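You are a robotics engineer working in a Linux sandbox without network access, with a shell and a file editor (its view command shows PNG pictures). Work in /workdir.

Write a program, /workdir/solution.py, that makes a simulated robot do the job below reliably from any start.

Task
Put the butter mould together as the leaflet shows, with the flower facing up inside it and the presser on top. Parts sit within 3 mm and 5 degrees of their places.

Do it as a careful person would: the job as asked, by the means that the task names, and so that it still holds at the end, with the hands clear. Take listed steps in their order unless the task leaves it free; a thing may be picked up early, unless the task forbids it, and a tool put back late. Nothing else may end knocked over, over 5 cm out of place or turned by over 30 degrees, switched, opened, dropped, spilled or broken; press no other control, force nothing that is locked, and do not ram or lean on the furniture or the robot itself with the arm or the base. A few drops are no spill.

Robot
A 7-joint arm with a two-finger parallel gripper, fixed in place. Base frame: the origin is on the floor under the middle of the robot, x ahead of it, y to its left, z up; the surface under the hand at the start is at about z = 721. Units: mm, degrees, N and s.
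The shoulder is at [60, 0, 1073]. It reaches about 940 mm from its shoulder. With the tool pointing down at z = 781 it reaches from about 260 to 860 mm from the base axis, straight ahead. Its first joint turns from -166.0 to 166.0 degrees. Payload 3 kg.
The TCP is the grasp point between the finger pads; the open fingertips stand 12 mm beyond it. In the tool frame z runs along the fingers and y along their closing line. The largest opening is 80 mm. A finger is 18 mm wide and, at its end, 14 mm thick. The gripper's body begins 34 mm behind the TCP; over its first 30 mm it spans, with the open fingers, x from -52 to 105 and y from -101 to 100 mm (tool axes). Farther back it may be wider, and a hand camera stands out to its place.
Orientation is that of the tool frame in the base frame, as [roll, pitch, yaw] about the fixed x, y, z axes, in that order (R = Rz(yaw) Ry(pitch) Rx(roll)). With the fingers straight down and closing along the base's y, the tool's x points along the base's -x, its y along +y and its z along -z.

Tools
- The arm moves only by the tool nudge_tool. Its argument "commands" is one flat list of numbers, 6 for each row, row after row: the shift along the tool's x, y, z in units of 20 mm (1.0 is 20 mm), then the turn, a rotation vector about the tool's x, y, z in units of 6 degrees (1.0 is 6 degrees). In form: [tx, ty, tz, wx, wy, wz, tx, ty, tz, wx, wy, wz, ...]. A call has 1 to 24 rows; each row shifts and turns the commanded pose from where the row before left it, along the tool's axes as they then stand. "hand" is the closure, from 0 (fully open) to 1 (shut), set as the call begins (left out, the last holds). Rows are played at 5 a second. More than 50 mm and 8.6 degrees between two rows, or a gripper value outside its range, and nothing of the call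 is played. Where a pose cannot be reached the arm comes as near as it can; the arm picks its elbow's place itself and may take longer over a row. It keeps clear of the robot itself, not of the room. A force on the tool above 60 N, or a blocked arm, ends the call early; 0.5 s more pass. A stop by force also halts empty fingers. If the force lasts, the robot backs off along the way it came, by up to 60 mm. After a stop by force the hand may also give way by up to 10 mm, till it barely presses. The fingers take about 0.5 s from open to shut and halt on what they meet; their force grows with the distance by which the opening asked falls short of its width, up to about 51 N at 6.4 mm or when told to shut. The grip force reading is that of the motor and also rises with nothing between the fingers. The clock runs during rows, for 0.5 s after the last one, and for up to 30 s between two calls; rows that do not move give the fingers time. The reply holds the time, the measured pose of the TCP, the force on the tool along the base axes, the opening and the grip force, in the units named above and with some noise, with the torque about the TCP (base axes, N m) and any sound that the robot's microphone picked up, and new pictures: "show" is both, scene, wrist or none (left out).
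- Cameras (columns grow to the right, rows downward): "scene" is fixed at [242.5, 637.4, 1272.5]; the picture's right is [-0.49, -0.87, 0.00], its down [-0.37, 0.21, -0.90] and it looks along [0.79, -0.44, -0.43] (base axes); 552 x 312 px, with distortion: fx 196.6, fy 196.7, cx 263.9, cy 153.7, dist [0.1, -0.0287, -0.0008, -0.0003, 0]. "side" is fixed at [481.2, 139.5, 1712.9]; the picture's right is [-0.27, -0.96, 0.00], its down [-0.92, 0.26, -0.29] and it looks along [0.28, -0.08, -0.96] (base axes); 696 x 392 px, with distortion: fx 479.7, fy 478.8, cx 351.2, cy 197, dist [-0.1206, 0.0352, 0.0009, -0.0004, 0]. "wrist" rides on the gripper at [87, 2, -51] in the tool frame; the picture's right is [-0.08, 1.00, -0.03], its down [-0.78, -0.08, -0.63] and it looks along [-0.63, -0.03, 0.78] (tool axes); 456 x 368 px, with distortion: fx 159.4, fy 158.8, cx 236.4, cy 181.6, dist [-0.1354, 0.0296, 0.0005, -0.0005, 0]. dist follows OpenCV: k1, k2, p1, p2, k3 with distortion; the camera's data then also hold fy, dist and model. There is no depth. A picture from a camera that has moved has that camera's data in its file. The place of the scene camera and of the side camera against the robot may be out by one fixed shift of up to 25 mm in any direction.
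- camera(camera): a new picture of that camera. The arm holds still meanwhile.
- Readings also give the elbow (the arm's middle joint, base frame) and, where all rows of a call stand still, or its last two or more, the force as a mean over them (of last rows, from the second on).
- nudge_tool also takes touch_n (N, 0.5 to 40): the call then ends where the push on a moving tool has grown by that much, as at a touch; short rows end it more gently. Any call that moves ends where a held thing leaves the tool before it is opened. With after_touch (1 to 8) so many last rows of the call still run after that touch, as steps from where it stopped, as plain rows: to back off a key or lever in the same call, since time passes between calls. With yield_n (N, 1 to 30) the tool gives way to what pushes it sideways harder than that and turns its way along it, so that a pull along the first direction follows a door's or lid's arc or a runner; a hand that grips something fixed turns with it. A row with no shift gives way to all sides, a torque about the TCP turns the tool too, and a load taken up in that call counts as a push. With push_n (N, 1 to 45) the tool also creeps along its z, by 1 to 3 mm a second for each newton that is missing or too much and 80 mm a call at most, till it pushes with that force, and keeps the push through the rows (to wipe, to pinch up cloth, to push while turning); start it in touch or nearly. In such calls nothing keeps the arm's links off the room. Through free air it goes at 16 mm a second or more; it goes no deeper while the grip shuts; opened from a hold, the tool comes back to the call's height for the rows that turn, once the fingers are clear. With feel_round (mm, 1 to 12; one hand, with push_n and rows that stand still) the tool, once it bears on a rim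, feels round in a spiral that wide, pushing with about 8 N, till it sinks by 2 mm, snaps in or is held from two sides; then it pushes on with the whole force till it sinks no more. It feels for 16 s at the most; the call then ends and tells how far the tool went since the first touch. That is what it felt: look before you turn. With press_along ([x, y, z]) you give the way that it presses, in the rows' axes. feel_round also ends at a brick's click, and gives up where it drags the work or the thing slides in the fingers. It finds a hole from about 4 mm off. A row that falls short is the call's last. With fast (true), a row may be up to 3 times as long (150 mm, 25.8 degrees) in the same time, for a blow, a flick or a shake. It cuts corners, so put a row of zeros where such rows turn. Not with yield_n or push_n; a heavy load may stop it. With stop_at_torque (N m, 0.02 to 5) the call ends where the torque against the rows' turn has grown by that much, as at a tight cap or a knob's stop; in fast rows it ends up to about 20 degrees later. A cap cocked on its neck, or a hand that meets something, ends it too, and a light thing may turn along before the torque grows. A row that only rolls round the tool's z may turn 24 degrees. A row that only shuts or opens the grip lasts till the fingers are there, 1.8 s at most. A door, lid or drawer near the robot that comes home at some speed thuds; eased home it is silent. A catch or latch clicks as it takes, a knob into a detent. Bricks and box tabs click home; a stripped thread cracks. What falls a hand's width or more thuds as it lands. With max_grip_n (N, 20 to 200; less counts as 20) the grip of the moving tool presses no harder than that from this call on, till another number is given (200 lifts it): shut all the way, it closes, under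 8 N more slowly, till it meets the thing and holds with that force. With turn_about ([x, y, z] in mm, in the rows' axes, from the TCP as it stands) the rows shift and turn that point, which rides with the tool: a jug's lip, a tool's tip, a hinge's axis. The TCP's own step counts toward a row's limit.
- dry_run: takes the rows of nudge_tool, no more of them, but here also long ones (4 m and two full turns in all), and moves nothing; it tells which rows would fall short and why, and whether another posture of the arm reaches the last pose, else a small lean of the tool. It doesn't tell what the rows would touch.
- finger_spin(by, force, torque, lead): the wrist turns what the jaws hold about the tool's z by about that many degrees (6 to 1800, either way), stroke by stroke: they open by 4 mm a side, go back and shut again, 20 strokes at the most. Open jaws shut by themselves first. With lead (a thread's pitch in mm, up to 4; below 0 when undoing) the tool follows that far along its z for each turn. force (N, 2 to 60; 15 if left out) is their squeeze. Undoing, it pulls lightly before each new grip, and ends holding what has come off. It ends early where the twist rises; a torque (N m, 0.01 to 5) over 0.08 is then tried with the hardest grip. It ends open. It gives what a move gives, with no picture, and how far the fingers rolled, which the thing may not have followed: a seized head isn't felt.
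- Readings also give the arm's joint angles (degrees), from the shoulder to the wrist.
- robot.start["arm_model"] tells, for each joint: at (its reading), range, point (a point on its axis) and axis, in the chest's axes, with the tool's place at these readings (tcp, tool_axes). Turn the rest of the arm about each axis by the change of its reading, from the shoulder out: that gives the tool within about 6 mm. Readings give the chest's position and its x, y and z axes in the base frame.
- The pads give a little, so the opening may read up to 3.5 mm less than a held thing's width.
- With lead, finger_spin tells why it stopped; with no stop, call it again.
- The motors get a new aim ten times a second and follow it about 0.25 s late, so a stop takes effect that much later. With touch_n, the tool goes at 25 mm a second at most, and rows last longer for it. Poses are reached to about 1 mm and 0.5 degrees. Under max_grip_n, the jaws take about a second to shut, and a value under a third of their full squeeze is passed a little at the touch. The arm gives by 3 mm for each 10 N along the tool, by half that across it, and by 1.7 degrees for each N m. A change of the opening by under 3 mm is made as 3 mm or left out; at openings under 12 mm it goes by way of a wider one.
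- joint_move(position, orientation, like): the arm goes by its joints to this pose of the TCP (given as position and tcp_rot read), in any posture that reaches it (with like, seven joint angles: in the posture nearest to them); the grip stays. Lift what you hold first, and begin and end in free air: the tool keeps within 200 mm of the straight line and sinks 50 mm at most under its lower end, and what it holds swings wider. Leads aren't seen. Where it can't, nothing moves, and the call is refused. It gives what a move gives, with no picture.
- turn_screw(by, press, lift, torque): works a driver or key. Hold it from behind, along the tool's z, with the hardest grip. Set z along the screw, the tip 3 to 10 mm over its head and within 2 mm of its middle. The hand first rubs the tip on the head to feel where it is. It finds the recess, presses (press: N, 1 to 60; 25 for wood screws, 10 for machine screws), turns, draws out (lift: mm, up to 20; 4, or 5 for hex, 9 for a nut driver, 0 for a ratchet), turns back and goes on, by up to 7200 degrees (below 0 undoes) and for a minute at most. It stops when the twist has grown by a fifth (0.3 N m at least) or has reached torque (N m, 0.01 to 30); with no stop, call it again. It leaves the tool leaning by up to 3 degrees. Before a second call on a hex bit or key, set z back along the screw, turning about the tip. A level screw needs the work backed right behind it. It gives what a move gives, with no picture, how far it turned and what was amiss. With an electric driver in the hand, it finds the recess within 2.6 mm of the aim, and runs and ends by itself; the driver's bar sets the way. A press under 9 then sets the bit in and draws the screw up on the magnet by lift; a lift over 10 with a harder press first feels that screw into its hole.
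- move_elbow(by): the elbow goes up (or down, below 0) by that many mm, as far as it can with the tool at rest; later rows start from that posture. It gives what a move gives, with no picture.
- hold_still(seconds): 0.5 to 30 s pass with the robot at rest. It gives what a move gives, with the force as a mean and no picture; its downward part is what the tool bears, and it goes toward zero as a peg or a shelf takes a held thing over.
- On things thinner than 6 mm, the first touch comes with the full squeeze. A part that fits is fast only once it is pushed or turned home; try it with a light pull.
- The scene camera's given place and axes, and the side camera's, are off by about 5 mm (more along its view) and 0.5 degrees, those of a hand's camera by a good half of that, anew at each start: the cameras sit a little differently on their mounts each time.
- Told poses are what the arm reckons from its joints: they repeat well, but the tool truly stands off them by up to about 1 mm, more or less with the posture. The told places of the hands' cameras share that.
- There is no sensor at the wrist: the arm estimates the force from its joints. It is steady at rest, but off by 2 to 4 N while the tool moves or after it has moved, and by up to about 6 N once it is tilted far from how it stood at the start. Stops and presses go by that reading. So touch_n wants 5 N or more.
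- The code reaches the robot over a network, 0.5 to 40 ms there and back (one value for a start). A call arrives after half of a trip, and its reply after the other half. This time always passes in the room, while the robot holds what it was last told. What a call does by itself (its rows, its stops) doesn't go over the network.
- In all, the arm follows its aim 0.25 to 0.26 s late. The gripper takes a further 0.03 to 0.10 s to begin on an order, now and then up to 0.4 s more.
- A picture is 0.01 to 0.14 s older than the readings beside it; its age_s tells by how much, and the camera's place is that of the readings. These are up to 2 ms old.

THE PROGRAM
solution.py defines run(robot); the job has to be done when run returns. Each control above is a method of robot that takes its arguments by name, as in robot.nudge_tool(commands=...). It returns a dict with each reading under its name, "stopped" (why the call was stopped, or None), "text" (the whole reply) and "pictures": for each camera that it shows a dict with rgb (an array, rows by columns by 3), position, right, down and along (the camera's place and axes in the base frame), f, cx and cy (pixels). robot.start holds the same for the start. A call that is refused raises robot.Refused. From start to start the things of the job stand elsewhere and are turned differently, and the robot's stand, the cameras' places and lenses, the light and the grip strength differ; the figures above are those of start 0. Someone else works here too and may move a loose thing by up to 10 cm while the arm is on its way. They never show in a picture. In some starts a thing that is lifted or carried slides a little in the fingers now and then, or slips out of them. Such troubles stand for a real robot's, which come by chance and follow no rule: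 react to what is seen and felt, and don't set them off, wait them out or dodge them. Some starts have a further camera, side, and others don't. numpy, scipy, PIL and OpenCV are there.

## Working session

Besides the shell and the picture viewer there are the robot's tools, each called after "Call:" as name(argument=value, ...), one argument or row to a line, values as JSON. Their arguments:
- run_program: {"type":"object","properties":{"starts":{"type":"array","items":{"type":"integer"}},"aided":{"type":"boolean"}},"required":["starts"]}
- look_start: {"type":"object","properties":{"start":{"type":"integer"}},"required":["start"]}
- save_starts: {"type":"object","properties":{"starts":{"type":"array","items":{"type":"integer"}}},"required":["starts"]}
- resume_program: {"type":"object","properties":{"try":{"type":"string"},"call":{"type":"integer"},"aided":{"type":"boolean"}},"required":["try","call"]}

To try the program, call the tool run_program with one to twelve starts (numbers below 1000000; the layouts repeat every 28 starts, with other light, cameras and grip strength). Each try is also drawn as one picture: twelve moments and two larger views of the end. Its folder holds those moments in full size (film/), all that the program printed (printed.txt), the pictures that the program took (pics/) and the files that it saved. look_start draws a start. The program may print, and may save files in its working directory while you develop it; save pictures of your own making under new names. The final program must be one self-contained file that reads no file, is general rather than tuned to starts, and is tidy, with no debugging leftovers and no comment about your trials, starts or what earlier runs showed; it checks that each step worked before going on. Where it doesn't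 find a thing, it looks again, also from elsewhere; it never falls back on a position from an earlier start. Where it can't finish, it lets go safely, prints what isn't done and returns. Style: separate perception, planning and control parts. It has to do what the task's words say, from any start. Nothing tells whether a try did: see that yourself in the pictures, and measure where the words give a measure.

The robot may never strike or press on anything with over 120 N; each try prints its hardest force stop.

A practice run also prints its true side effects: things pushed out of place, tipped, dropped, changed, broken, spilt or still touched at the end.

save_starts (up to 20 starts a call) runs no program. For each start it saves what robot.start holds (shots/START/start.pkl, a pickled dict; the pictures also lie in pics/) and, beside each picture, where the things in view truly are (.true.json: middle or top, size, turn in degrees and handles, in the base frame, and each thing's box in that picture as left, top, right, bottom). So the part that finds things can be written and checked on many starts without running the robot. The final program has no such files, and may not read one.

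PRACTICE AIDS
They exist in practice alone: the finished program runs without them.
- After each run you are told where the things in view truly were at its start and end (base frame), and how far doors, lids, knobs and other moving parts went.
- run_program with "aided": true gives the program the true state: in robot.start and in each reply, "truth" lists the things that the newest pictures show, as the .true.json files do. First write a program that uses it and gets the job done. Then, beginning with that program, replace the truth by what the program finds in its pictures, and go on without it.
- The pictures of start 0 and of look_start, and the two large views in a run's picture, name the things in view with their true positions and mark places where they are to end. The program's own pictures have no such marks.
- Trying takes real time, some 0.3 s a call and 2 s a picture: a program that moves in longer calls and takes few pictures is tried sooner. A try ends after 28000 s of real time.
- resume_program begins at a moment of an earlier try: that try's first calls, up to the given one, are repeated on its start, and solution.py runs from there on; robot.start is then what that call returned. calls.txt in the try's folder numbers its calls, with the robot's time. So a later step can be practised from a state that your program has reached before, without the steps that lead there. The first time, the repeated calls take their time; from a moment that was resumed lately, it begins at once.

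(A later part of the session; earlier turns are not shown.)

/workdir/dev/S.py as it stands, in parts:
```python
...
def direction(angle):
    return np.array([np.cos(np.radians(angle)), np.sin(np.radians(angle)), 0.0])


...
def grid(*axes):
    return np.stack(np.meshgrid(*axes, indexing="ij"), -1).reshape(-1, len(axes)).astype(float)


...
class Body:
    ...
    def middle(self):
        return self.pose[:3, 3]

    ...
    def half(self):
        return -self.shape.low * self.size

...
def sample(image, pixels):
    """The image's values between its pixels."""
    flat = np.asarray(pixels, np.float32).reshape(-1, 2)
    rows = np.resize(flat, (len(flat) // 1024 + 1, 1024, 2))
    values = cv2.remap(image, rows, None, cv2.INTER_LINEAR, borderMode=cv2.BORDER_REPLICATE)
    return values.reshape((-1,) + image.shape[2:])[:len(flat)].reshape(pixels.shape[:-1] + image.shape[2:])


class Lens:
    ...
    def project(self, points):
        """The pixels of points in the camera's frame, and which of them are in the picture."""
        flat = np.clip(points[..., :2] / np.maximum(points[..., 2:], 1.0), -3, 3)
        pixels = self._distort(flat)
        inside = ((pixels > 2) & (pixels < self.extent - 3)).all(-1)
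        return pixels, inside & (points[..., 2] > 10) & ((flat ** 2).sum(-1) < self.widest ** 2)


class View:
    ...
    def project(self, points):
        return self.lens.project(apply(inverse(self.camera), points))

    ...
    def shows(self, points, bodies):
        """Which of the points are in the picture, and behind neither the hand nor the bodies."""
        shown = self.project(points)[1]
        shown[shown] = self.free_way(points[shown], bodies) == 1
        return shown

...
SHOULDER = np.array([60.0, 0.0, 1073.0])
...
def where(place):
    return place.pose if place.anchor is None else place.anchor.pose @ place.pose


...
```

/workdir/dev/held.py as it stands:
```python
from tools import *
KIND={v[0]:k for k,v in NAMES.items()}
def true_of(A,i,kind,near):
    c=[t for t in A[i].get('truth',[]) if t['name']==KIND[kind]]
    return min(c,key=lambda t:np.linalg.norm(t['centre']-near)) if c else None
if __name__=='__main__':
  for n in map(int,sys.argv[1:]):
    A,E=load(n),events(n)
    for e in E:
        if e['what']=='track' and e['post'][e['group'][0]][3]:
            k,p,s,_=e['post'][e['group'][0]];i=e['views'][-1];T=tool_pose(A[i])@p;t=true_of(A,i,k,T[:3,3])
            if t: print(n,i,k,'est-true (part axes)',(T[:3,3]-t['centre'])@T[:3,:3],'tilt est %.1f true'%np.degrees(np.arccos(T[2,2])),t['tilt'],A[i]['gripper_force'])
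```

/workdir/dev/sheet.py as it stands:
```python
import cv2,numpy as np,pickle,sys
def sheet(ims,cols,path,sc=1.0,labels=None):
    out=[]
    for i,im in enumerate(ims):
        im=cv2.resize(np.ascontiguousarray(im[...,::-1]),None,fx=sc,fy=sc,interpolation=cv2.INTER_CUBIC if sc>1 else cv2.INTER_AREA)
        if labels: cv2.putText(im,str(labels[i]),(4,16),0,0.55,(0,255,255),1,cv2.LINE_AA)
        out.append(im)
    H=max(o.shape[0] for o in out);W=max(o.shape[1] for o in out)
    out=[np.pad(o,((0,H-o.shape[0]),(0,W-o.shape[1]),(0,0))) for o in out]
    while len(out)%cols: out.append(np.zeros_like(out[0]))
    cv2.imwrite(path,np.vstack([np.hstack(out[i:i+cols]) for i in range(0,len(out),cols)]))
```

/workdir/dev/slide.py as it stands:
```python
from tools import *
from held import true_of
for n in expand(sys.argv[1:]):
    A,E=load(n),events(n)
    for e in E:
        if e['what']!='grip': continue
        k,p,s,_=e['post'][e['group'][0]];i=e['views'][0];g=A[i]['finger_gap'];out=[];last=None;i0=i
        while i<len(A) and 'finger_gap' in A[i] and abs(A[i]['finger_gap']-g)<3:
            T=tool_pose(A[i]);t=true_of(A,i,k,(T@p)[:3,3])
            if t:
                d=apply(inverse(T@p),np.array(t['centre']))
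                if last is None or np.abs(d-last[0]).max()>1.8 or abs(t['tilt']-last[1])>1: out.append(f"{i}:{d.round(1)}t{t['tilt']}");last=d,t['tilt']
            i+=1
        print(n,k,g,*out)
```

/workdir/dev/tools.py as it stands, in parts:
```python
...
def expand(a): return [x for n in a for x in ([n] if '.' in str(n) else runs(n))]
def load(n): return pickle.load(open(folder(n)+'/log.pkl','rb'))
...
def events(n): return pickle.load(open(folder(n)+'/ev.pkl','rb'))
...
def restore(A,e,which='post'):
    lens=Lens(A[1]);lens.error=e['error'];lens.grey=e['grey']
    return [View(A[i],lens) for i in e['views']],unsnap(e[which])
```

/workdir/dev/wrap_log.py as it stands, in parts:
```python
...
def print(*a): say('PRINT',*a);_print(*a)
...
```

Call:
run_program(
  starts=[8,10,11,12,13,14,15,16,17,18,19],
  aided=true,
)

```text
start 8: the program ran to its end; ended at 233 s after 120 calls; force stops 0; side effects: none; picture: runs/008_start8/film.png
truly, at the start (base frame, mm): mould board middle [474.0, 382.0, 739.0], turned -80.0 degrees; mould side middle [471.0, 625.0, 767.0], turned -138.0 degrees; mould end middle [731.0, 359.0, 762.0], turned 152.0 degrees; mould yoke middle [791.0, 153.0, 749.0], turned -49.0 degrees; mould side middle [432.0, 669.0, 767.0], turned 42.0 degrees; mould end middle [782.0, 332.0, 762.0], turned 152.0 degrees; mould yoke middle [717.0, 201.0, 749.0], turned 110.0 degrees; flower plate middle [627.0, 590.0, 736.0], turned 65.0 degrees; butter presser middle [763.0, 519.0, 769.0], turned 91.0 degrees
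truly, at the end (base frame, mm): mould board middle [472.0, 383.0, 739.0], turned -81.0 degrees; mould side middle [502.0, 389.0, 772.0], turned 99.0 degrees; mould end middle [465.0, 437.0, 777.0], turned 99.0 degrees; mould yoke middle [484.0, 312.0, 798.0], turned -81.0 degrees; mould side middle [442.0, 379.0, 772.0], turned -81.0 degrees; mould end middle [481.0, 330.0, 777.0], turned -81.0 degrees; mould yoke middle [462.0, 457.0, 798.0], turned 99.0 degrees; flower plate middle [472.0, 383.0, 758.0], turned 99.0 degrees; butter presser middle [473.0, 384.0, 806.0], turned -81.0 degrees; long drying stand middle [453.0, 646.0, 737.0], turned 41.0 degrees; short drying stand middle [756.0, 346.0, 737.0], turned -28.0 degrees
calls 121 pics 54 cpu 17

start 10: the program ran to its end; ended at 256 s after 143 calls; force stops 0; side effects: none; picture: runs/008_start10/film.png
truly, at the start (base frame, mm): mould board middle [570.0, 112.0, 733.0], turned -170.0 degrees; mould side middle [617.0, 307.0, 760.0], turned -177.0 degrees; mould end middle [754.0, -37.0, 755.0], turned 114.0 degrees; mould yoke middle [587.0, -53.0, 742.0], turned -174.0 degrees; mould side middle [614.0, 365.0, 760.0], turned 3.0 degrees; mould end middle [777.0, -90.0, 755.0], turned 114.0 degrees; mould yoke middle [836.0, 34.0, 742.0], turned -167.0 degrees; flower plate middle [756.0, 180.0, 730.0], turned -135.0 degrees; butter presser middle [755.0, 77.0, 762.0], turned -178.0 degrees; long drying stand middle [615.0, 336.0, 731.0], turned 3.0 degrees; stoneware butter crock middle [670.0, 612.0, 783.0], turned -101.0 degrees
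truly, at the end (base frame, mm): mould board middle [570.0, 113.0, 733.0], turned -170.0 degrees; mould side middle [564.0, 142.0, 765.0], turned -169.0 degrees; mould end middle [622.0, 123.0, 770.0], turned -169.0 degrees; mould yoke middle [641.0, 126.0, 790.0], turned 11.0 degrees; mould side middle [575.0, 83.0, 765.0], turned 10.0 degrees; mould end middle [518.0, 104.0, 770.0], turned -170.0 degrees; mould yoke middle [496.0, 100.0, 798.0], turned -169.0 degrees; flower plate middle [571.0, 114.0, 751.0], turned 10.0 degrees; butter presser middle [570.0, 112.0, 798.0], turned -169.0 degrees; long drying stand middle [615.0, 335.0, 731.0], turned 3.0 degrees; short drying stand middle [765.0, -64.0, 731.0], turned -66.0 degrees; butter mould leaflet middle [967.0, 180.0, 845.0], turned -91.0 degrees
the plate has moved
calls 144 pics 63 cpu 20

start 11: the program ran to its end; ended at 213 s after 117 calls; force stops 0; side effects: none; picture: runs/008_start11/film.png
truly, at the start (base frame, mm): mould board middle [570.0, 167.0, 732.0], turned 116.0 degrees; mould side middle [673.0, 385.0, 759.0], turned 173.0 degrees; mould end middle [681.0, -17.0, 754.0], turned 121.0 degrees; mould yoke middle [734.0, 271.0, 742.0], turned 137.0 degrees; mould side middle [680.0, 443.0, 759.0], turned -7.0 degrees; mould end middle [712.0, -67.0, 754.0], turned 121.0 degrees; mould yoke middle [559.0, -102.0, 742.0], turned 47.0 degrees; flower plate middle [829.0, 255.0, 729.0], turned -105.0 degrees; butter presser middle [771.0, 73.0, 761.0], turned -35.0 degrees
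truly, at the end (base frame, mm): mould board middle [571.0, 167.0, 732.0], turned 116.0 degrees; mould side middle [598.0, 181.0, 765.0], turned 116.0 degrees; mould end middle [547.0, 216.0, 770.0], turned 116.0 degrees; mould yoke middle [539.0, 233.0, 790.0], turned 116.0 degrees; mould side middle [543.0, 154.0, 765.0], turned -64.0 degrees; mould end middle [594.0, 120.0, 770.0], turned 116.0 degrees; mould yoke middle [602.0, 102.0, 790.0], turned 116.0 degrees; flower plate middle [571.0, 168.0, 750.0], turned -64.0 degrees; butter presser middle [570.0, 168.0, 798.0], turned -64.0 degrees; short drying stand middle [696.0, -41.0, 730.0], turned -58.0 degrees; long drying stand middle [676.0, 414.0, 730.0], turned -7.0 degrees; butter mould leaflet middle [986.0, 173.0, 858.0], turned -88.0 degrees
calls 118 pics 54 cpu 18

start 12: the program ran to its end; ended at 251 s after 134 calls; force stops 0; side effects: none; picture: runs/008_start12/film.png
truly, at the start (base frame, mm): mould board middle [645.0, 24.0, 737.0], turned -131.0 degrees; mould side middle [658.0, 195.0, 763.0], turned 170.0 degrees; mould end middle [826.0, -118.0, 758.0], turned 117.0 degrees; mould yoke middle [866.0, -285.0, 746.0], turned 0.0 degrees; mould side middle [668.0, 251.0, 763.0], turned -10.0 degrees; mould end middle [852.0, -168.0, 758.0], turned 117.0 degrees; mould yoke middle [562.0, -248.0, 746.0], turned 31.0 degrees; flower plate middle [886.0, 135.0, 734.0], turned -62.0 degrees; butter presser middle [809.0, 46.0, 765.0], turned 48.0 degrees; long drying stand middle [663.0, 223.0, 735.0], turned -10.0 degrees
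truly, at the end (base frame, mm): mould board middle [645.0, 24.0, 737.0], turned -131.0 degrees; mould side middle [668.0, 5.0, 769.0], turned 49.0 degrees; mould end middle [611.0, -15.0, 773.0], turned -130.0 degrees; mould yoke middle [692.0, 80.0, 800.0], turned -130.0 degrees; mould side middle [623.0, 43.0, 769.0], turned -131.0 degrees; mould end middle [679.0, 64.0, 773.0], turned -131.0 degrees; mould yoke middle [599.0, -29.0, 793.0], turned 50.0 degrees; flower plate middle [645.0, 24.0, 755.0], turned -131.0 degrees; butter presser middle [647.0, 24.0, 801.0], turned -131.0 degrees; long drying stand middle [663.0, 223.0, 735.0], turned -10.0 degrees; short drying stand middle [838.0, -142.0, 735.0], turned -62.0 degrees
calls 135 pics 59 cpu 18

start 13: the program ran to its end; ended at 255 s after 120 calls; force stops 0; side effects: none; picture: runs/008_start13/film.png
truly, at the start (base frame, mm): mould board middle [585.0, 44.0, 722.0], turned 16.0 degrees; mould side middle [726.0, 190.0, 749.0], turned 173.0 degrees; mould end middle [778.0, -21.0, 744.0], turned -100.0 degrees; mould yoke middle [500.0, -186.0, 731.0], turned -91.0 degrees; mould side middle [733.0, 248.0, 749.0], turned -7.0 degrees; mould end middle [789.0, 35.0, 744.0], turned -100.0 degrees; mould yoke middle [589.0, -262.0, 731.0], turned 168.0 degrees; flower plate middle [779.0, -281.0, 719.0], turned -108.0 degrees; butter presser middle [699.0, -214.0, 751.0], turned -115.0 degrees
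truly, at the end (base frame, mm): mould board middle [585.0, 43.0, 722.0], turned 16.0 degrees; mould side middle [594.0, 15.0, 754.0], turned 16.0 degrees; mould end middle [636.0, 57.0, 759.0], turned 16.0 degrees; mould yoke middle [516.0, 23.0, 779.0], turned -164.0 degrees; mould side middle [577.0, 72.0, 754.0], turned -164.0 degrees; mould end middle [535.0, 28.0, 759.0], turned 16.0 degrees; mould yoke middle [655.0, 63.0, 779.0], turned 16.0 degrees; flower plate middle [585.0, 43.0, 740.0], turned 16.0 degrees; butter presser middle [586.0, 43.0, 787.0], turned 16.0 degrees; short drying stand middle [784.0, 7.0, 720.0], turned 80.0 degrees; long drying stand middle [729.0, 218.0, 720.0], turned -7.0 degrees; butter mould leaflet middle [1012.0, 41.0, 847.0], turned -93.0 degrees
calls 121 pics 54 cpu 18

start 14: the program ran to its end; ended at 222 s after 118 calls; force stops 0; side effects: none; picture: runs/008_start14/film.png
truly, at the start (base frame, mm): mould board middle [603.0, 117.0, 725.0], turned 134.0 degrees; mould side middle [599.0, 355.0, 751.0], turned 178.0 degrees; mould end middle [818.0, -45.0, 746.0], turned 124.0 degrees; mould yoke middle [758.0, -196.0, 734.0], turned -27.0 degrees; mould side middle [601.0, 410.0, 751.0], turned -2.0 degrees; mould end middle [849.0, -92.0, 746.0], turned 124.0 degrees; mould yoke middle [513.0, -64.0, 734.0], turned 40.0 degrees; flower plate middle [830.0, 241.0, 722.0], turned -126.0 degrees; butter presser middle [777.0, 59.0, 753.0], turned 92.0 degrees; long drying stand middle [600.0, 383.0, 723.0], turned -2.0 degrees
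truly, at the end (base frame, mm): mould board middle [603.0, 116.0, 725.0], turned 134.0 degrees; mould side middle [624.0, 136.0, 756.0], turned 134.0 degrees; mould end middle [639.0, 80.0, 761.0], turned 134.0 degrees; mould yoke middle [651.0, 66.0, 781.0], turned -46.0 degrees; mould side middle [583.0, 97.0, 756.0], turned -46.0 degrees; mould end middle [568.0, 153.0, 761.0], turned -46.0 degrees; mould yoke middle [556.0, 167.0, 781.0], turned 134.0 degrees; flower plate middle [604.0, 116.0, 743.0], turned -46.0 degrees; butter presser middle [603.0, 117.0, 788.0], turned 134.0 degrees; long drying stand middle [600.0, 383.0, 723.0], turned -2.0 degrees; short drying stand middle [834.0, -69.0, 723.0], turned -57.0 degrees; butter mould leaflet middle [1016.0, 89.0, 838.0], turned -83.0 degrees
calls 119 pics 54 cpu 17

start 15: the program ran to its end; ended at 97 s after 39 calls; force stops 0; side effects: none; picture: runs/008_start15/film.png
truly, at the start (base frame, mm): mould board middle [619.0, 149.0, 726.0], turned 164.0 degrees; mould side middle [607.0, 325.0, 753.0], turned 177.0 degrees; mould end middle [772.0, -2.0, 748.0], turned 92.0 degrees; mould yoke middle [687.0, -38.0, 735.0], turned 168.0 degrees; mould side middle [609.0, 384.0, 753.0], turned -3.0 degrees; mould end middle [774.0, -60.0, 748.0], turned 92.0 degrees; mould yoke middle [578.0, -18.0, 735.0], turned 109.0 degrees; flower plate middle [791.0, 359.0, 723.0], turned -96.0 degrees; butter presser middle [793.0, 149.0, 755.0], turned -120.0 degrees; long drying stand middle [608.0, 354.0, 724.0], turned -3.0 degrees
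truly, at the end (base frame, mm): mould board middle [619.0, 149.0, 726.0], turned 164.0 degrees; mould side middle [607.0, 325.0, 753.0], turned 177.0 degrees; mould end middle [772.0, -2.0, 748.0], turned 92.0 degrees; mould yoke middle [687.0, -38.0, 735.0], turned 168.0 degrees; mould side middle [609.0, 384.0, 753.0], turned -3.0 degrees; mould end middle [774.0, -60.0, 748.0], turned 92.0 degrees; mould yoke middle [578.0, -18.0, 735.0], turned 109.0 degrees; flower plate middle [791.0, 359.0, 723.0], turned -96.0 degrees; butter presser middle [793.0, 149.0, 755.0], turned -120.0 degrees; long drying stand middle [608.0, 354.0, 724.0], turned -3.0 degrees; short drying stand middle [773.0, -31.0, 724.0], turned -88.0 degrees
no way to take the plate
no way to take the plate
no way to take the plate
no way to take the plate
calls 40 pics 26 cpu 10

start 16: the program ran to its end; ended at 231 s after 121 calls; force stops 0; side effects: none; picture: runs/008_start16/film.png
truly, at the start (base frame, mm): mould board middle [561.0, 140.0, 725.0], turned -24.0 degrees; mould side middle [618.0, 317.0, 753.0], turned 168.0 degrees; mould end middle [765.0, -21.0, 748.0], turned 115.0 degrees; mould yoke middle [626.0, -175.0, 735.0], turned 21.0 degrees; mould side middle [630.0, 375.0, 753.0], turned -12.0 degrees; mould end middle [790.0, -75.0, 748.0], turned 115.0 degrees; mould yoke middle [667.0, -66.0, 735.0], turned -139.0 degrees; flower plate middle [798.0, 131.0, 722.0], turned -11.0 degrees; butter presser middle [493.0, -35.0, 755.0], turned 7.0 degrees; long drying stand middle [624.0, 346.0, 723.0], turned -12.0 degrees
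truly, at the end (base frame, mm): mould board middle [561.0, 140.0, 725.0], turned -24.0 degrees; mould side middle [573.0, 169.0, 759.0], turned 156.0 degrees; mould end middle [611.0, 119.0, 763.0], turned 156.0 degrees; mould yoke middle [629.0, 111.0, 784.0], turned -24.0 degrees; mould side middle [548.0, 112.0, 759.0], turned -24.0 degrees; mould end middle [510.0, 163.0, 763.0], turned 156.0 degrees; mould yoke middle [492.0, 171.0, 784.0], turned -24.0 degrees; flower plate middle [561.0, 140.0, 744.0], turned 156.0 degrees; butter presser middle [560.0, 141.0, 792.0], turned -25.0 degrees; long drying stand middle [624.0, 346.0, 723.0], turned -12.0 degrees; short drying stand middle [778.0, -48.0, 723.0], turned -65.0 degrees; butter mould leaflet middle [984.0, 154.0, 848.0], turned -85.0 degrees
calls 122 pics 54 cpu 18

start 17: the program ran to its end; ended at 236 s after 119 calls; force stops 0; side effects: none; picture: runs/008_start17/film.png
truly, at the start (base frame, mm): mould board middle [650.0, -45.0, 723.0], turned -164.0 degrees; mould side middle [621.0, 123.0, 750.0], turned 162.0 degrees; mould end middle [726.0, -209.0, 745.0], turned 97.0 degrees; mould yoke middle [832.0, -76.0, 733.0], turned -45.0 degrees; mould side middle [639.0, 179.0, 750.0], turned -18.0 degrees; mould end middle [733.0, -267.0, 745.0], turned 97.0 degrees; mould yoke middle [546.0, -211.0, 733.0], turned -21.0 degrees; flower plate middle [837.0, 148.0, 720.0], turned 170.0 degrees; butter presser middle [615.0, -298.0, 752.0], turned 82.0 degrees; short drying stand middle [729.0, -238.0, 721.0], turned -83.0 degrees; long drying stand middle [630.0, 151.0, 721.0], turned -18.0 degrees
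truly, at the end (base frame, mm): mould board middle [651.0, -44.0, 723.0], turned -165.0 degrees; mould side middle [659.0, -73.0, 756.0], turned 15.0 degrees; mould end middle [703.0, -30.0, 761.0], turned 15.0 degrees; mould yoke middle [581.0, -63.0, 781.0], turned 15.0 degrees; mould side middle [643.0, -15.0, 756.0], turned -165.0 degrees; mould end middle [600.0, -58.0, 761.0], turned 15.0 degrees; mould yoke middle [722.0, -24.0, 781.0], turned -165.0 degrees; flower plate middle [652.0, -44.0, 741.0], turned 15.0 degrees; butter presser middle [651.0, -45.0, 789.0], turned -165.0 degrees; long drying stand middle [630.0, 151.0, 721.0], turned -18.0 degrees; short drying stand middle [729.0, -238.0, 721.0], turned -83.0 degrees; butter mould leaflet middle [1011.0, -79.0, 854.0], turned -96.0 degrees
calls 120 pics 54 cpu 17

start 18: the program ran to its end; ended at 245 s after 128 calls; force stops 0; side effects: none; picture: runs/008_start18/film.png
truly, at the start (base frame, mm): mould board middle [603.0, 190.0, 732.0], turned 165.0 degrees; mould side middle [735.0, 349.0, 758.0], turned -173.0 degrees; mould end middle [792.0, -27.0, 753.0], turned 89.0 degrees; mould yoke middle [574.0, 35.0, 741.0], turned -108.0 degrees; mould side middle [728.0, 405.0, 758.0], turned 7.0 degrees; mould end middle [791.0, -83.0, 753.0], turned 89.0 degrees; mould yoke middle [709.0, -203.0, 741.0], turned 137.0 degrees; flower plate middle [826.0, 188.0, 729.0], turned -177.0 degrees; butter presser middle [782.0, 104.0, 760.0], turned 140.0 degrees; short drying stand middle [792.0, -55.0, 730.0], turned -91.0 degrees; stoneware butter crock middle [636.0, -401.0, 769.0], turned -89.0 degrees
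truly, at the end (base frame, mm): mould board middle [602.0, 190.0, 732.0], turned 165.0 degrees; mould side middle [610.0, 219.0, 764.0], turned 165.0 degrees; mould end middle [652.0, 178.0, 768.0], turned 165.0 degrees; mould yoke middle [534.0, 209.0, 788.0], turned -15.0 degrees; mould side middle [595.0, 162.0, 764.0], turned -15.0 degrees; mould end middle [552.0, 204.0, 768.0], turned 165.0 degrees; mould yoke middle [671.0, 172.0, 788.0], turned 165.0 degrees; flower plate middle [602.0, 191.0, 749.0], turned -15.0 degrees; butter presser middle [602.0, 190.0, 796.0], turned 165.0 degrees; long drying stand middle [732.0, 377.0, 730.0], turned 7.0 degrees; short drying stand middle [792.0, -55.0, 730.0], turned -91.0 degrees; butter mould leaflet middle [989.0, 90.0, 861.0], turned -96.0 degrees
the presser has moved
calls 129 pics 58 cpu 19

start 19: the program ran to its end; ended at 243 s after 128 calls; force stops 0; side effects: none; picture: runs/008_start19/film.png
truly, at the start (base frame, mm): mould board middle [671.0, 119.0, 737.0], turned -80.0 degrees; mould side middle [575.0, 313.0, 764.0], turned 174.0 degrees; mould end middle [723.0, -64.0, 760.0], turned 83.0 degrees; mould yoke middle [726.0, -175.0, 747.0], turned -85.0 degrees; mould side middle [581.0, 371.0, 764.0], turned -6.0 degrees; mould end middle [716.0, -122.0, 760.0], turned 83.0 degrees; mould yoke middle [583.0, -55.0, 747.0], turned -48.0 degrees; flower plate middle [794.0, 201.0, 734.0], turned -90.0 degrees; butter presser middle [846.0, 20.0, 766.0], turned -85.0 degrees; long drying stand middle [578.0, 342.0, 735.0], turned -6.0 degrees
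truly, at the end (base frame, mm): mould board middle [671.0, 119.0, 737.0], turned -80.0 degrees; mould side middle [641.0, 113.0, 770.0], turned -80.0 degrees; mould end middle [680.0, 67.0, 775.0], turned -80.0 degrees; mould yoke middle [684.0, 47.0, 795.0], turned -80.0 degrees; mould side middle [700.0, 124.0, 770.0], turned 100.0 degrees; mould end middle [661.0, 171.0, 775.0], turned 100.0 degrees; mould yoke middle [658.0, 190.0, 795.0], turned 101.0 degrees; flower plate middle [671.0, 119.0, 756.0], turned -80.0 degrees; butter presser middle [671.0, 118.0, 803.0], turned -80.0 degrees; short drying stand middle [720.0, -93.0, 735.0], turned -97.0 degrees; long drying stand middle [578.0, 342.0, 735.0], turned -6.0 degrees; butter mould leaflet middle [989.0, 142.0, 859.0], turned -78.0 degrees
the yoke has moved
calls 129 pics 58 cpu 19
```

```bash
cd /workdir/dev && python3 slide.py 8 | awk '{n=gsub(/:\[/,":["); if(n>1) print}' | cut -c1-220; grep -n "MOVE yoke" ../runs/008_start10/say.txt | cut -c1-200; awk '/MOVE yoke/{c++} c==2' ../runs/008_start10/say.txt | grep -v track | head -24 | cut -c1-170
```

```text
8.8 side 11.7 45:[-0.5  1.  -0.4]t0 48:[-0.7 -0.9 -1. ]t0
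8.8 presser 25.6 112:[ 0.5  0.6 -0.3]t0 114:[-0.8 -0.1 -1.6]t14 115:[-0.6 -1.  -1.5]t0
8.10 yoke 12.4 94:[-0.5 -0.  -1. ]t0 96:[ 0.1  0.3 -0.7]t4 97:[-0.1  0.4 -0.3]t1
8.10 yoke 12.9 108:[ 0.1 -1.3 -1. ]t1 110:[-0.1 -2.6 -0.4]t9 127:[ 0.3 -1.9 -0.9]t7
8.12 plate 44.7 18:[ 0.6 -2.2 -0.5]t0 20:[ 0.4 -1.8 -0.4]t8
8.12 yoke 13.3 97:[-0.8  3.4 -0.8]t2 99:[-0.1  3.  -0.6]t12 117:[-1.1  2.5 -0.5]t10
8.13 plate 45.4 18:[-1.4 -0.1  0.4]t0 20:[-0.2 -0.4 -2.5]t4 22:[-0.7  0.5 -1.8]t2 23:[-0.4  0.5 -0.5]t0
8.13 end 9.6 72:[0.6 0.2 0.5]t0 74:[ 0.6 -0.5  0.1]t14 75:[ 0.6 -0.4  0.2]t0
8.14 end 9.2 70:[-1.  -0.3  0.8]t1 72:[-0.3  0.5  0.6]t6 73:[0.5 0.9 0.4]t0
8.18 plate 44.6 19:[0.6 0.6 0.3]t0 21:[-0.2  0.3  0.3]t2 22:[ 0.9 -0.3 -0.4]t0
70:[88 None] MOVE yoke at [587. -53. 743.] grip [ 2.34  0.   21.96] lean 10.00 10.00 roll 0.00 open 33.49 post [466.  23.  26.  57.] [513.  18.  35. -72.] to board cpu 0.77
81:[103 None] MOVE yoke at [836.  34. 743.] grip [-2.34  0.   21.96] lean 12.78 10.00 roll 8.00 open 33.49 post [667.  14.  39. -90.] [376.  27.  23. -63.] to board cpu 0.39
[103 None] MOVE yoke at [836.  34. 743.] grip [-2.34  0.   21.96] lean 12.78 10.00 roll 8.00 open 33.49 post [667.  14.  39. -90.] [376.  27.  23. -63.] to board cpu 0.39
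[110 209.6]   aim: part off [-0.26  0.22 47.24 -0.2   0.1   0.05] wobble [ 0.01  0.08 -0.19 -0.17 -0.09 -0.08] gap 12.90
[111 211.3]   aim: part off [-0.03  1.05 20.05 -0.1   0.1  -0.21] wobble [ 0.33 -0.41  0.25 -0.08 -0.09 -0.08] gap 12.90
[113 213.7]   stop stopped in row 5: the force on the tool changed by as much as was aske [498.0, 101.8, 823.9] [0.2, 0.3, 2.1] 12.90
[114 214.8]   aim: part off [ 0.66 -0.28 20.55 -0.2   0.1  -0.2 ] wobble [ 0.06  0.02 -0.08 -0.22 -0.09  0.18] gap 12.90
[116 217.4]   stop stopped in row 6: the force on the tool changed by as much as was aske [497.6, 102.8, 823.9] [0.8, 0.0, 0.7] 12.90
[117 218.5]   aim: part off [-0.5  -0.37 19.84 -0.2   0.1  -0.09] wobble [-0.31  0.13  0.21 -0.22 -0.09  0.15] gap 12.90
[119 221.1]   stop stopped in row 6: the force on the tool changed by as much as was aske [498.8, 102.5, 823.8] [0.2, -0.6, 1.5] 12.90
[120 222.2]   aim: part off [-0.08  0.89 19.84 -0.2   0.1  -0.08] wobble [-0.1  -0.18  0.25 -0.2  -0.09  0.05] gap 12.90
[122 224.7]   stop stopped in row 5: the force on the tool changed by as much as was aske [497.1, 102.1, 824.0] [-0.5, -1.6, 2.8] 12.90
[123 225.8]   aim: part off [ 0.1  -0.85 20.04 -0.2   0.1  -0.05] wobble [ 0.1  -0.04  0.19 -0.2  -0.09  0.04] gap 12.80
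[125 228.3]   stop stopped in row 5: the force on the tool changed by as much as was aske [498.2, 101.8, 824.2] [0.2, -0.1, 2.7] 12.80
[126 229.4]   aim: part off [ 0.45  0.42 19.94 -0.2   0.1  -0.06] wobble [-0.23 -0.04  0.18 -0.19 -0.09  0.01] gap 12.80
[128 231.9]   stop stopped in row 5: the force on the tool changed by as much as was aske [497.5, 102.6, 824.1] [-0.1, -0.8, 0.8] 12.80
[129 232.8]   let go yoke [-0.26 -0.12 11.14 -0.1   0.1  -0.05] [ 114.  -60. -102.  139.  -83.   69.  -32.]
[130 234.5] PUT yoke [-0.22 -1.94  7.91  1.06 -5.85  0.18]
[131 None] MOVE presser at [755.  77. 762.] grip [ 0.    0.   23.12] lean 0.00 0.00 roll 0.00 open 46.59 post [ 617.    0.   42. -101.] [ 436.    0.   26. -103.] to board
[138 246.6]   aim: part off [-0.17  0.14 68.4   0.25 -0.14  0.03] wobble [ 0.14 -0.18  0.06 -0.19  0.19 -0.1 ] gap 26.40
[139 248.3]   aim: part off [-0.3   0.41 42.7   0.25 -0.14 -0.03] wobble [ 0.09  0.1  -0.1  -0.19  0.19 -0.02] gap 26.40
[141 253.6]   stop stopped in row 18: the force on the tool changed by as much as was ask [569.5, 113.4, 822.4] [-0.2, 0.0, 1.2] 26.40
[142 254.5]   let go presser [ 0.16  0.31  0.    0.22 -0.04 -0.03] [ 118.  -68. -104.  126.  -80.   66.  -56.]
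[143 256.2] PUT presser [ 0.21  0.23 -0.03  0.15  0.25 -0.01]
```

```bash
cd /workdir/dev && grep -h "" /dev/null; for f in ../runs/00[678]_*; do grep MOVE $f/say.txt | grep -v "roll 0.00" | sed "s|^|$(basename $f) |" | cut -c1-130; done; python3 slide.py 6 7 8 | grep -v "t0$" | grep -v "t1$" | cut -c1-150
```

```text
007_start3 [23 None] MOVE plate at [834. 329. 736.] grip [ 5.13  0.   14.1 ] lean 21.48 20.00 roll 8.00 open 65.45 post [ 714.   2
008_start10 [103 None] MOVE yoke at [836.  34. 743.] grip [-2.34  0.   21.96] lean 12.78 10.00 roll 8.00 open 33.49 post [667.  14
008_start12 [13 None] MOVE plate at [886. 136. 735.] grip [-29.69   0.    14.1 ] lean 21.48 20.00 roll 8.00 open 65.35 post [714. 
008_start12 [92 None] MOVE yoke at [ 866. -284.  747.] grip [28.8  0.  21.8] lean 17.15 10.00 roll 14.00 open 33.23 post [ 715.   
7.3 plate 44.8 28:[-1.   1.3 -0.8]t0 30:[ 0.6 -0.4 -2.8]t3
8.10 yoke 12.9 108:[ 0.1 -1.3 -1. ]t1 110:[-0.1 -2.6 -0.4]t9 127:[ 0.3 -1.9 -0.9]t7
8.12 plate 44.7 18:[ 0.6 -2.2 -0.5]t0 20:[ 0.4 -1.8 -0.4]t8
8.12 yoke 13.3 97:[-0.8  3.4 -0.8]t2 99:[-0.1  3.  -0.6]t12 117:[-1.1  2.5 -0.5]t10
8.13 yoke 12.5 99:[0.3 0.5 1. ]t2
```

```bash
cd /workdir/dev && cat > first.py <<'E'
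from tools import *
ims=[];lab=[]
for n in expand(sys.argv[1:]):
    A,E=load(n),events(n);e=[e for e in E if e['what']=='survey'][0]
    for i in e['views'][:3][::-1]:
        ims.append(cv2.resize(A[i]['pictures']['wrist']['rgb'],(300,200),interpolation=cv2.INTER_AREA));lab.append(n)
    print(n,A[i]['pictures']['wrist']['rgb'].shape,A[i]['pictures']['wrist']['f'],e['grey'])
sheet(ims,6,'/workdir/v/a.png',1,lab)
E
python3 first.py 8 7.9
```

```text
8.8 (368, 456, 3) 159.0 [110.37 117.11 103.18]
8.10 (368, 456, 3) 156.8 [108.37 116.7  107.5 ]
8.11 (368, 456, 3) 167.0 [77.26 78.69 75.1 ]
8.12 (368, 456, 3) 166.9 [89.27 88.82 94.41]
8.13 (368, 456, 3) 174.9 [107.41 102.42 115.44]
8.14 (368, 456, 3) 215.3 [69.49 82.17 93.  ]
8.15 (368, 456, 3) 167.8 [86.95 89.79 95.9 ]
8.16 (368, 456, 3) 180.0 [76.44 76.71 79.59]
8.17 (368, 456, 3) 170.2 [81.01 80.92 75.82]
8.18 (368, 456, 3) 179.4 [ 91.81  94.88 100.21]
8.19 (368, 456, 3) 177.0 [81.88 83.48 81.14]
7.9 (368, 456, 3) 156.9 [102.92  99.   104.17]
```

View /workdir/v/a.png

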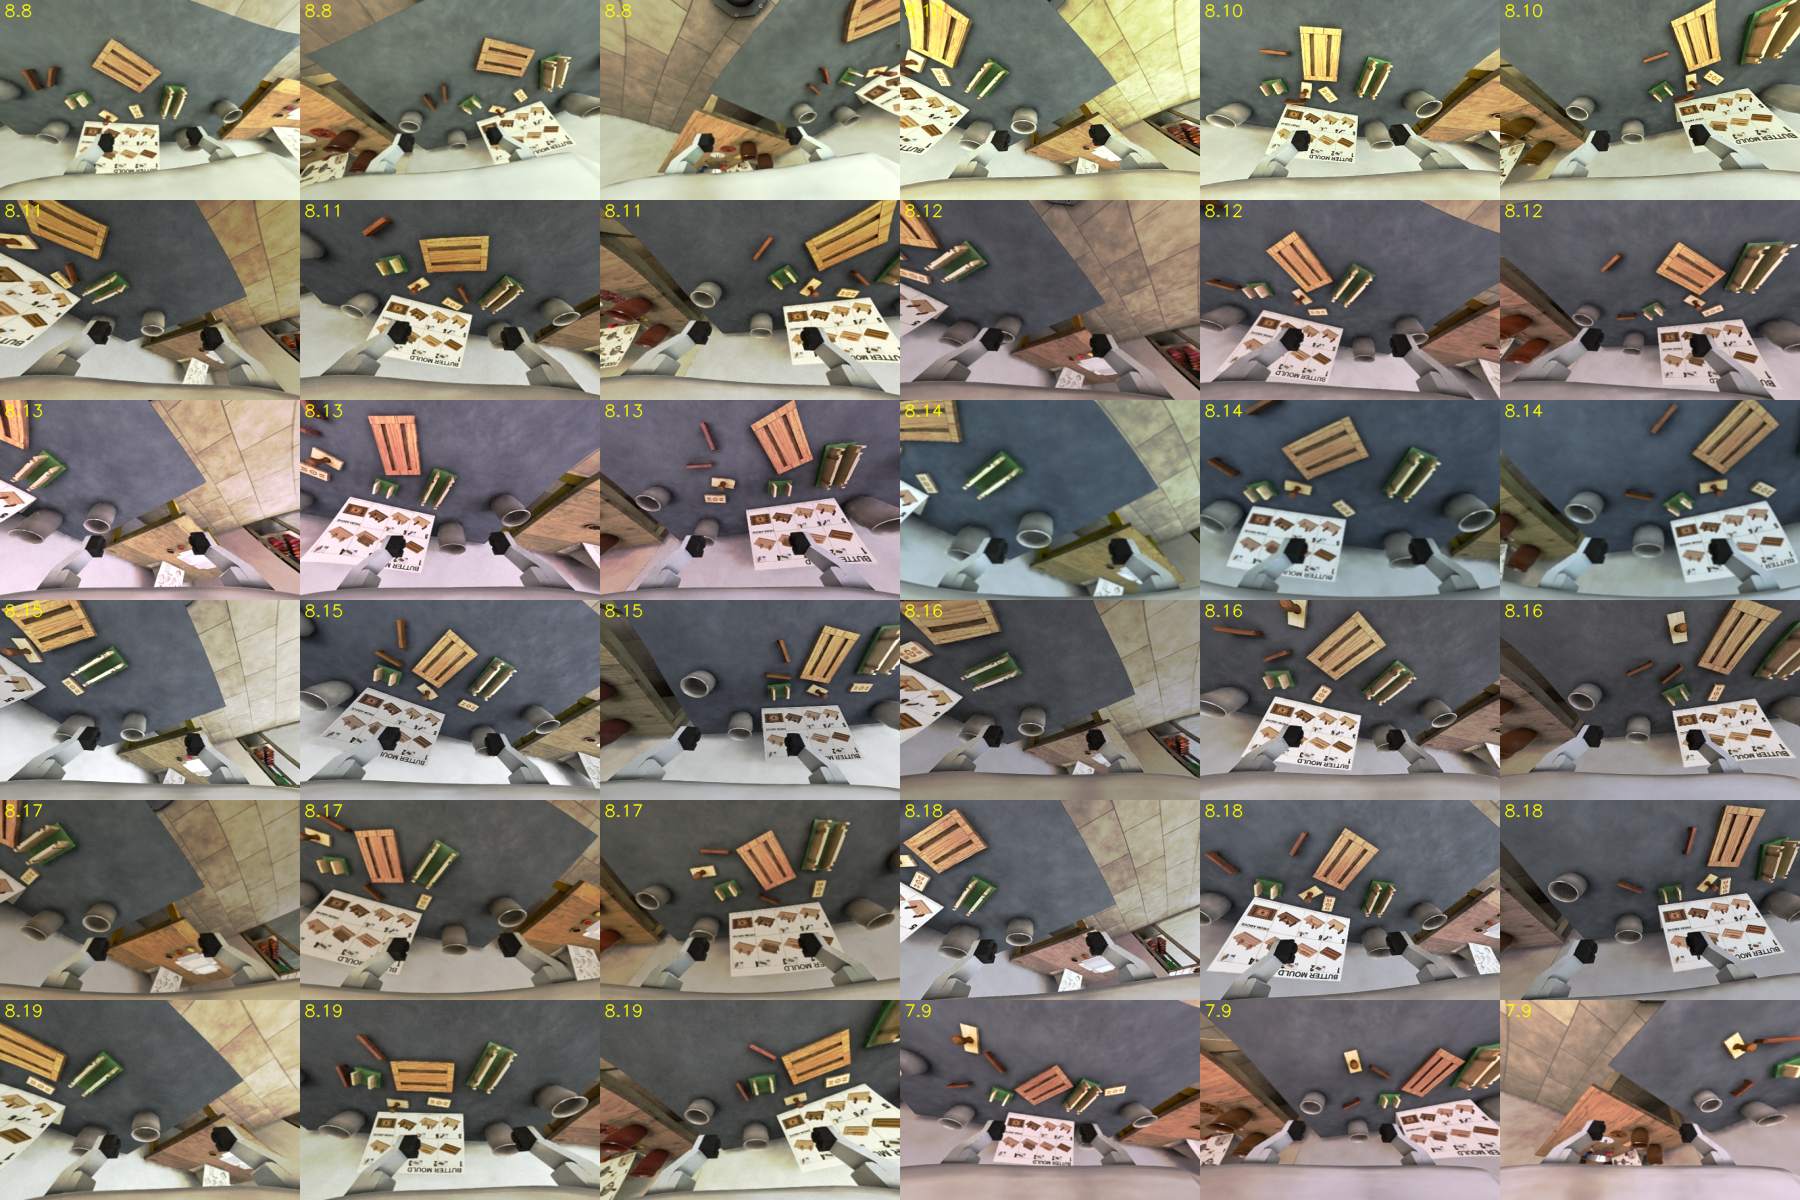

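```bash
cd /workdir/dev && cat > tone.py <<'E'
from tools import *
ims=[];lab=[]
def grey_of(V):
    spots=np.array([SHOULDER*(1,1,0)+r*direction(a)+721*Z for r,a in grid(np.arange(340,760,15),np.arange(-15,60,1.5))])
    c=np.vstack([sample(v.rgb,v.project(spots)[0][v.shows(spots,[])]) for v in V])
    w=c[:,0]/(c[:,2]+1);return np.median(c[w<np.quantile(w,.6)],axis=0)
if __name__=='__main__':
  for n in expand(sys.argv[1:]):
    A,E=load(n),events(n);e=[e for e in E if e['what']=='survey'][0]
    V,B=restore(A,e);V[0].lens.grey=grey_of(V[:3]);z=B[0].middle[2]-B[0].half[2]
    xs,ys=np.arange(1200,200,-4.),np.arange(1000,-700,-4.);P=grid(xs,ys,[z])
    best=np.full(len(P),9.)
    for v in V:
        t=cv2.GaussianBlur(v.tones,(0,0),1.5);s=v.shows(P,B);w=sample(t,v.project(P)[0])
        best=np.where(s,np.minimum(best,w[:,1]+w[:,2]),best)
    im=cv2.applyColorMap(np.clip((best+.1)/.4*255,0,255).astype(np.uint8).reshape(len(xs),-1),cv2.COLORMAP_JET)[...,::-1].copy();im[best.reshape(len(xs),-1)==9]=0
    ims.append(im);lab.append(n)
  sheet(ims,4,'/workdir/v/a.png',1,lab)
E
python3 tone.py 8 7.9
```

```text
(no output)
```

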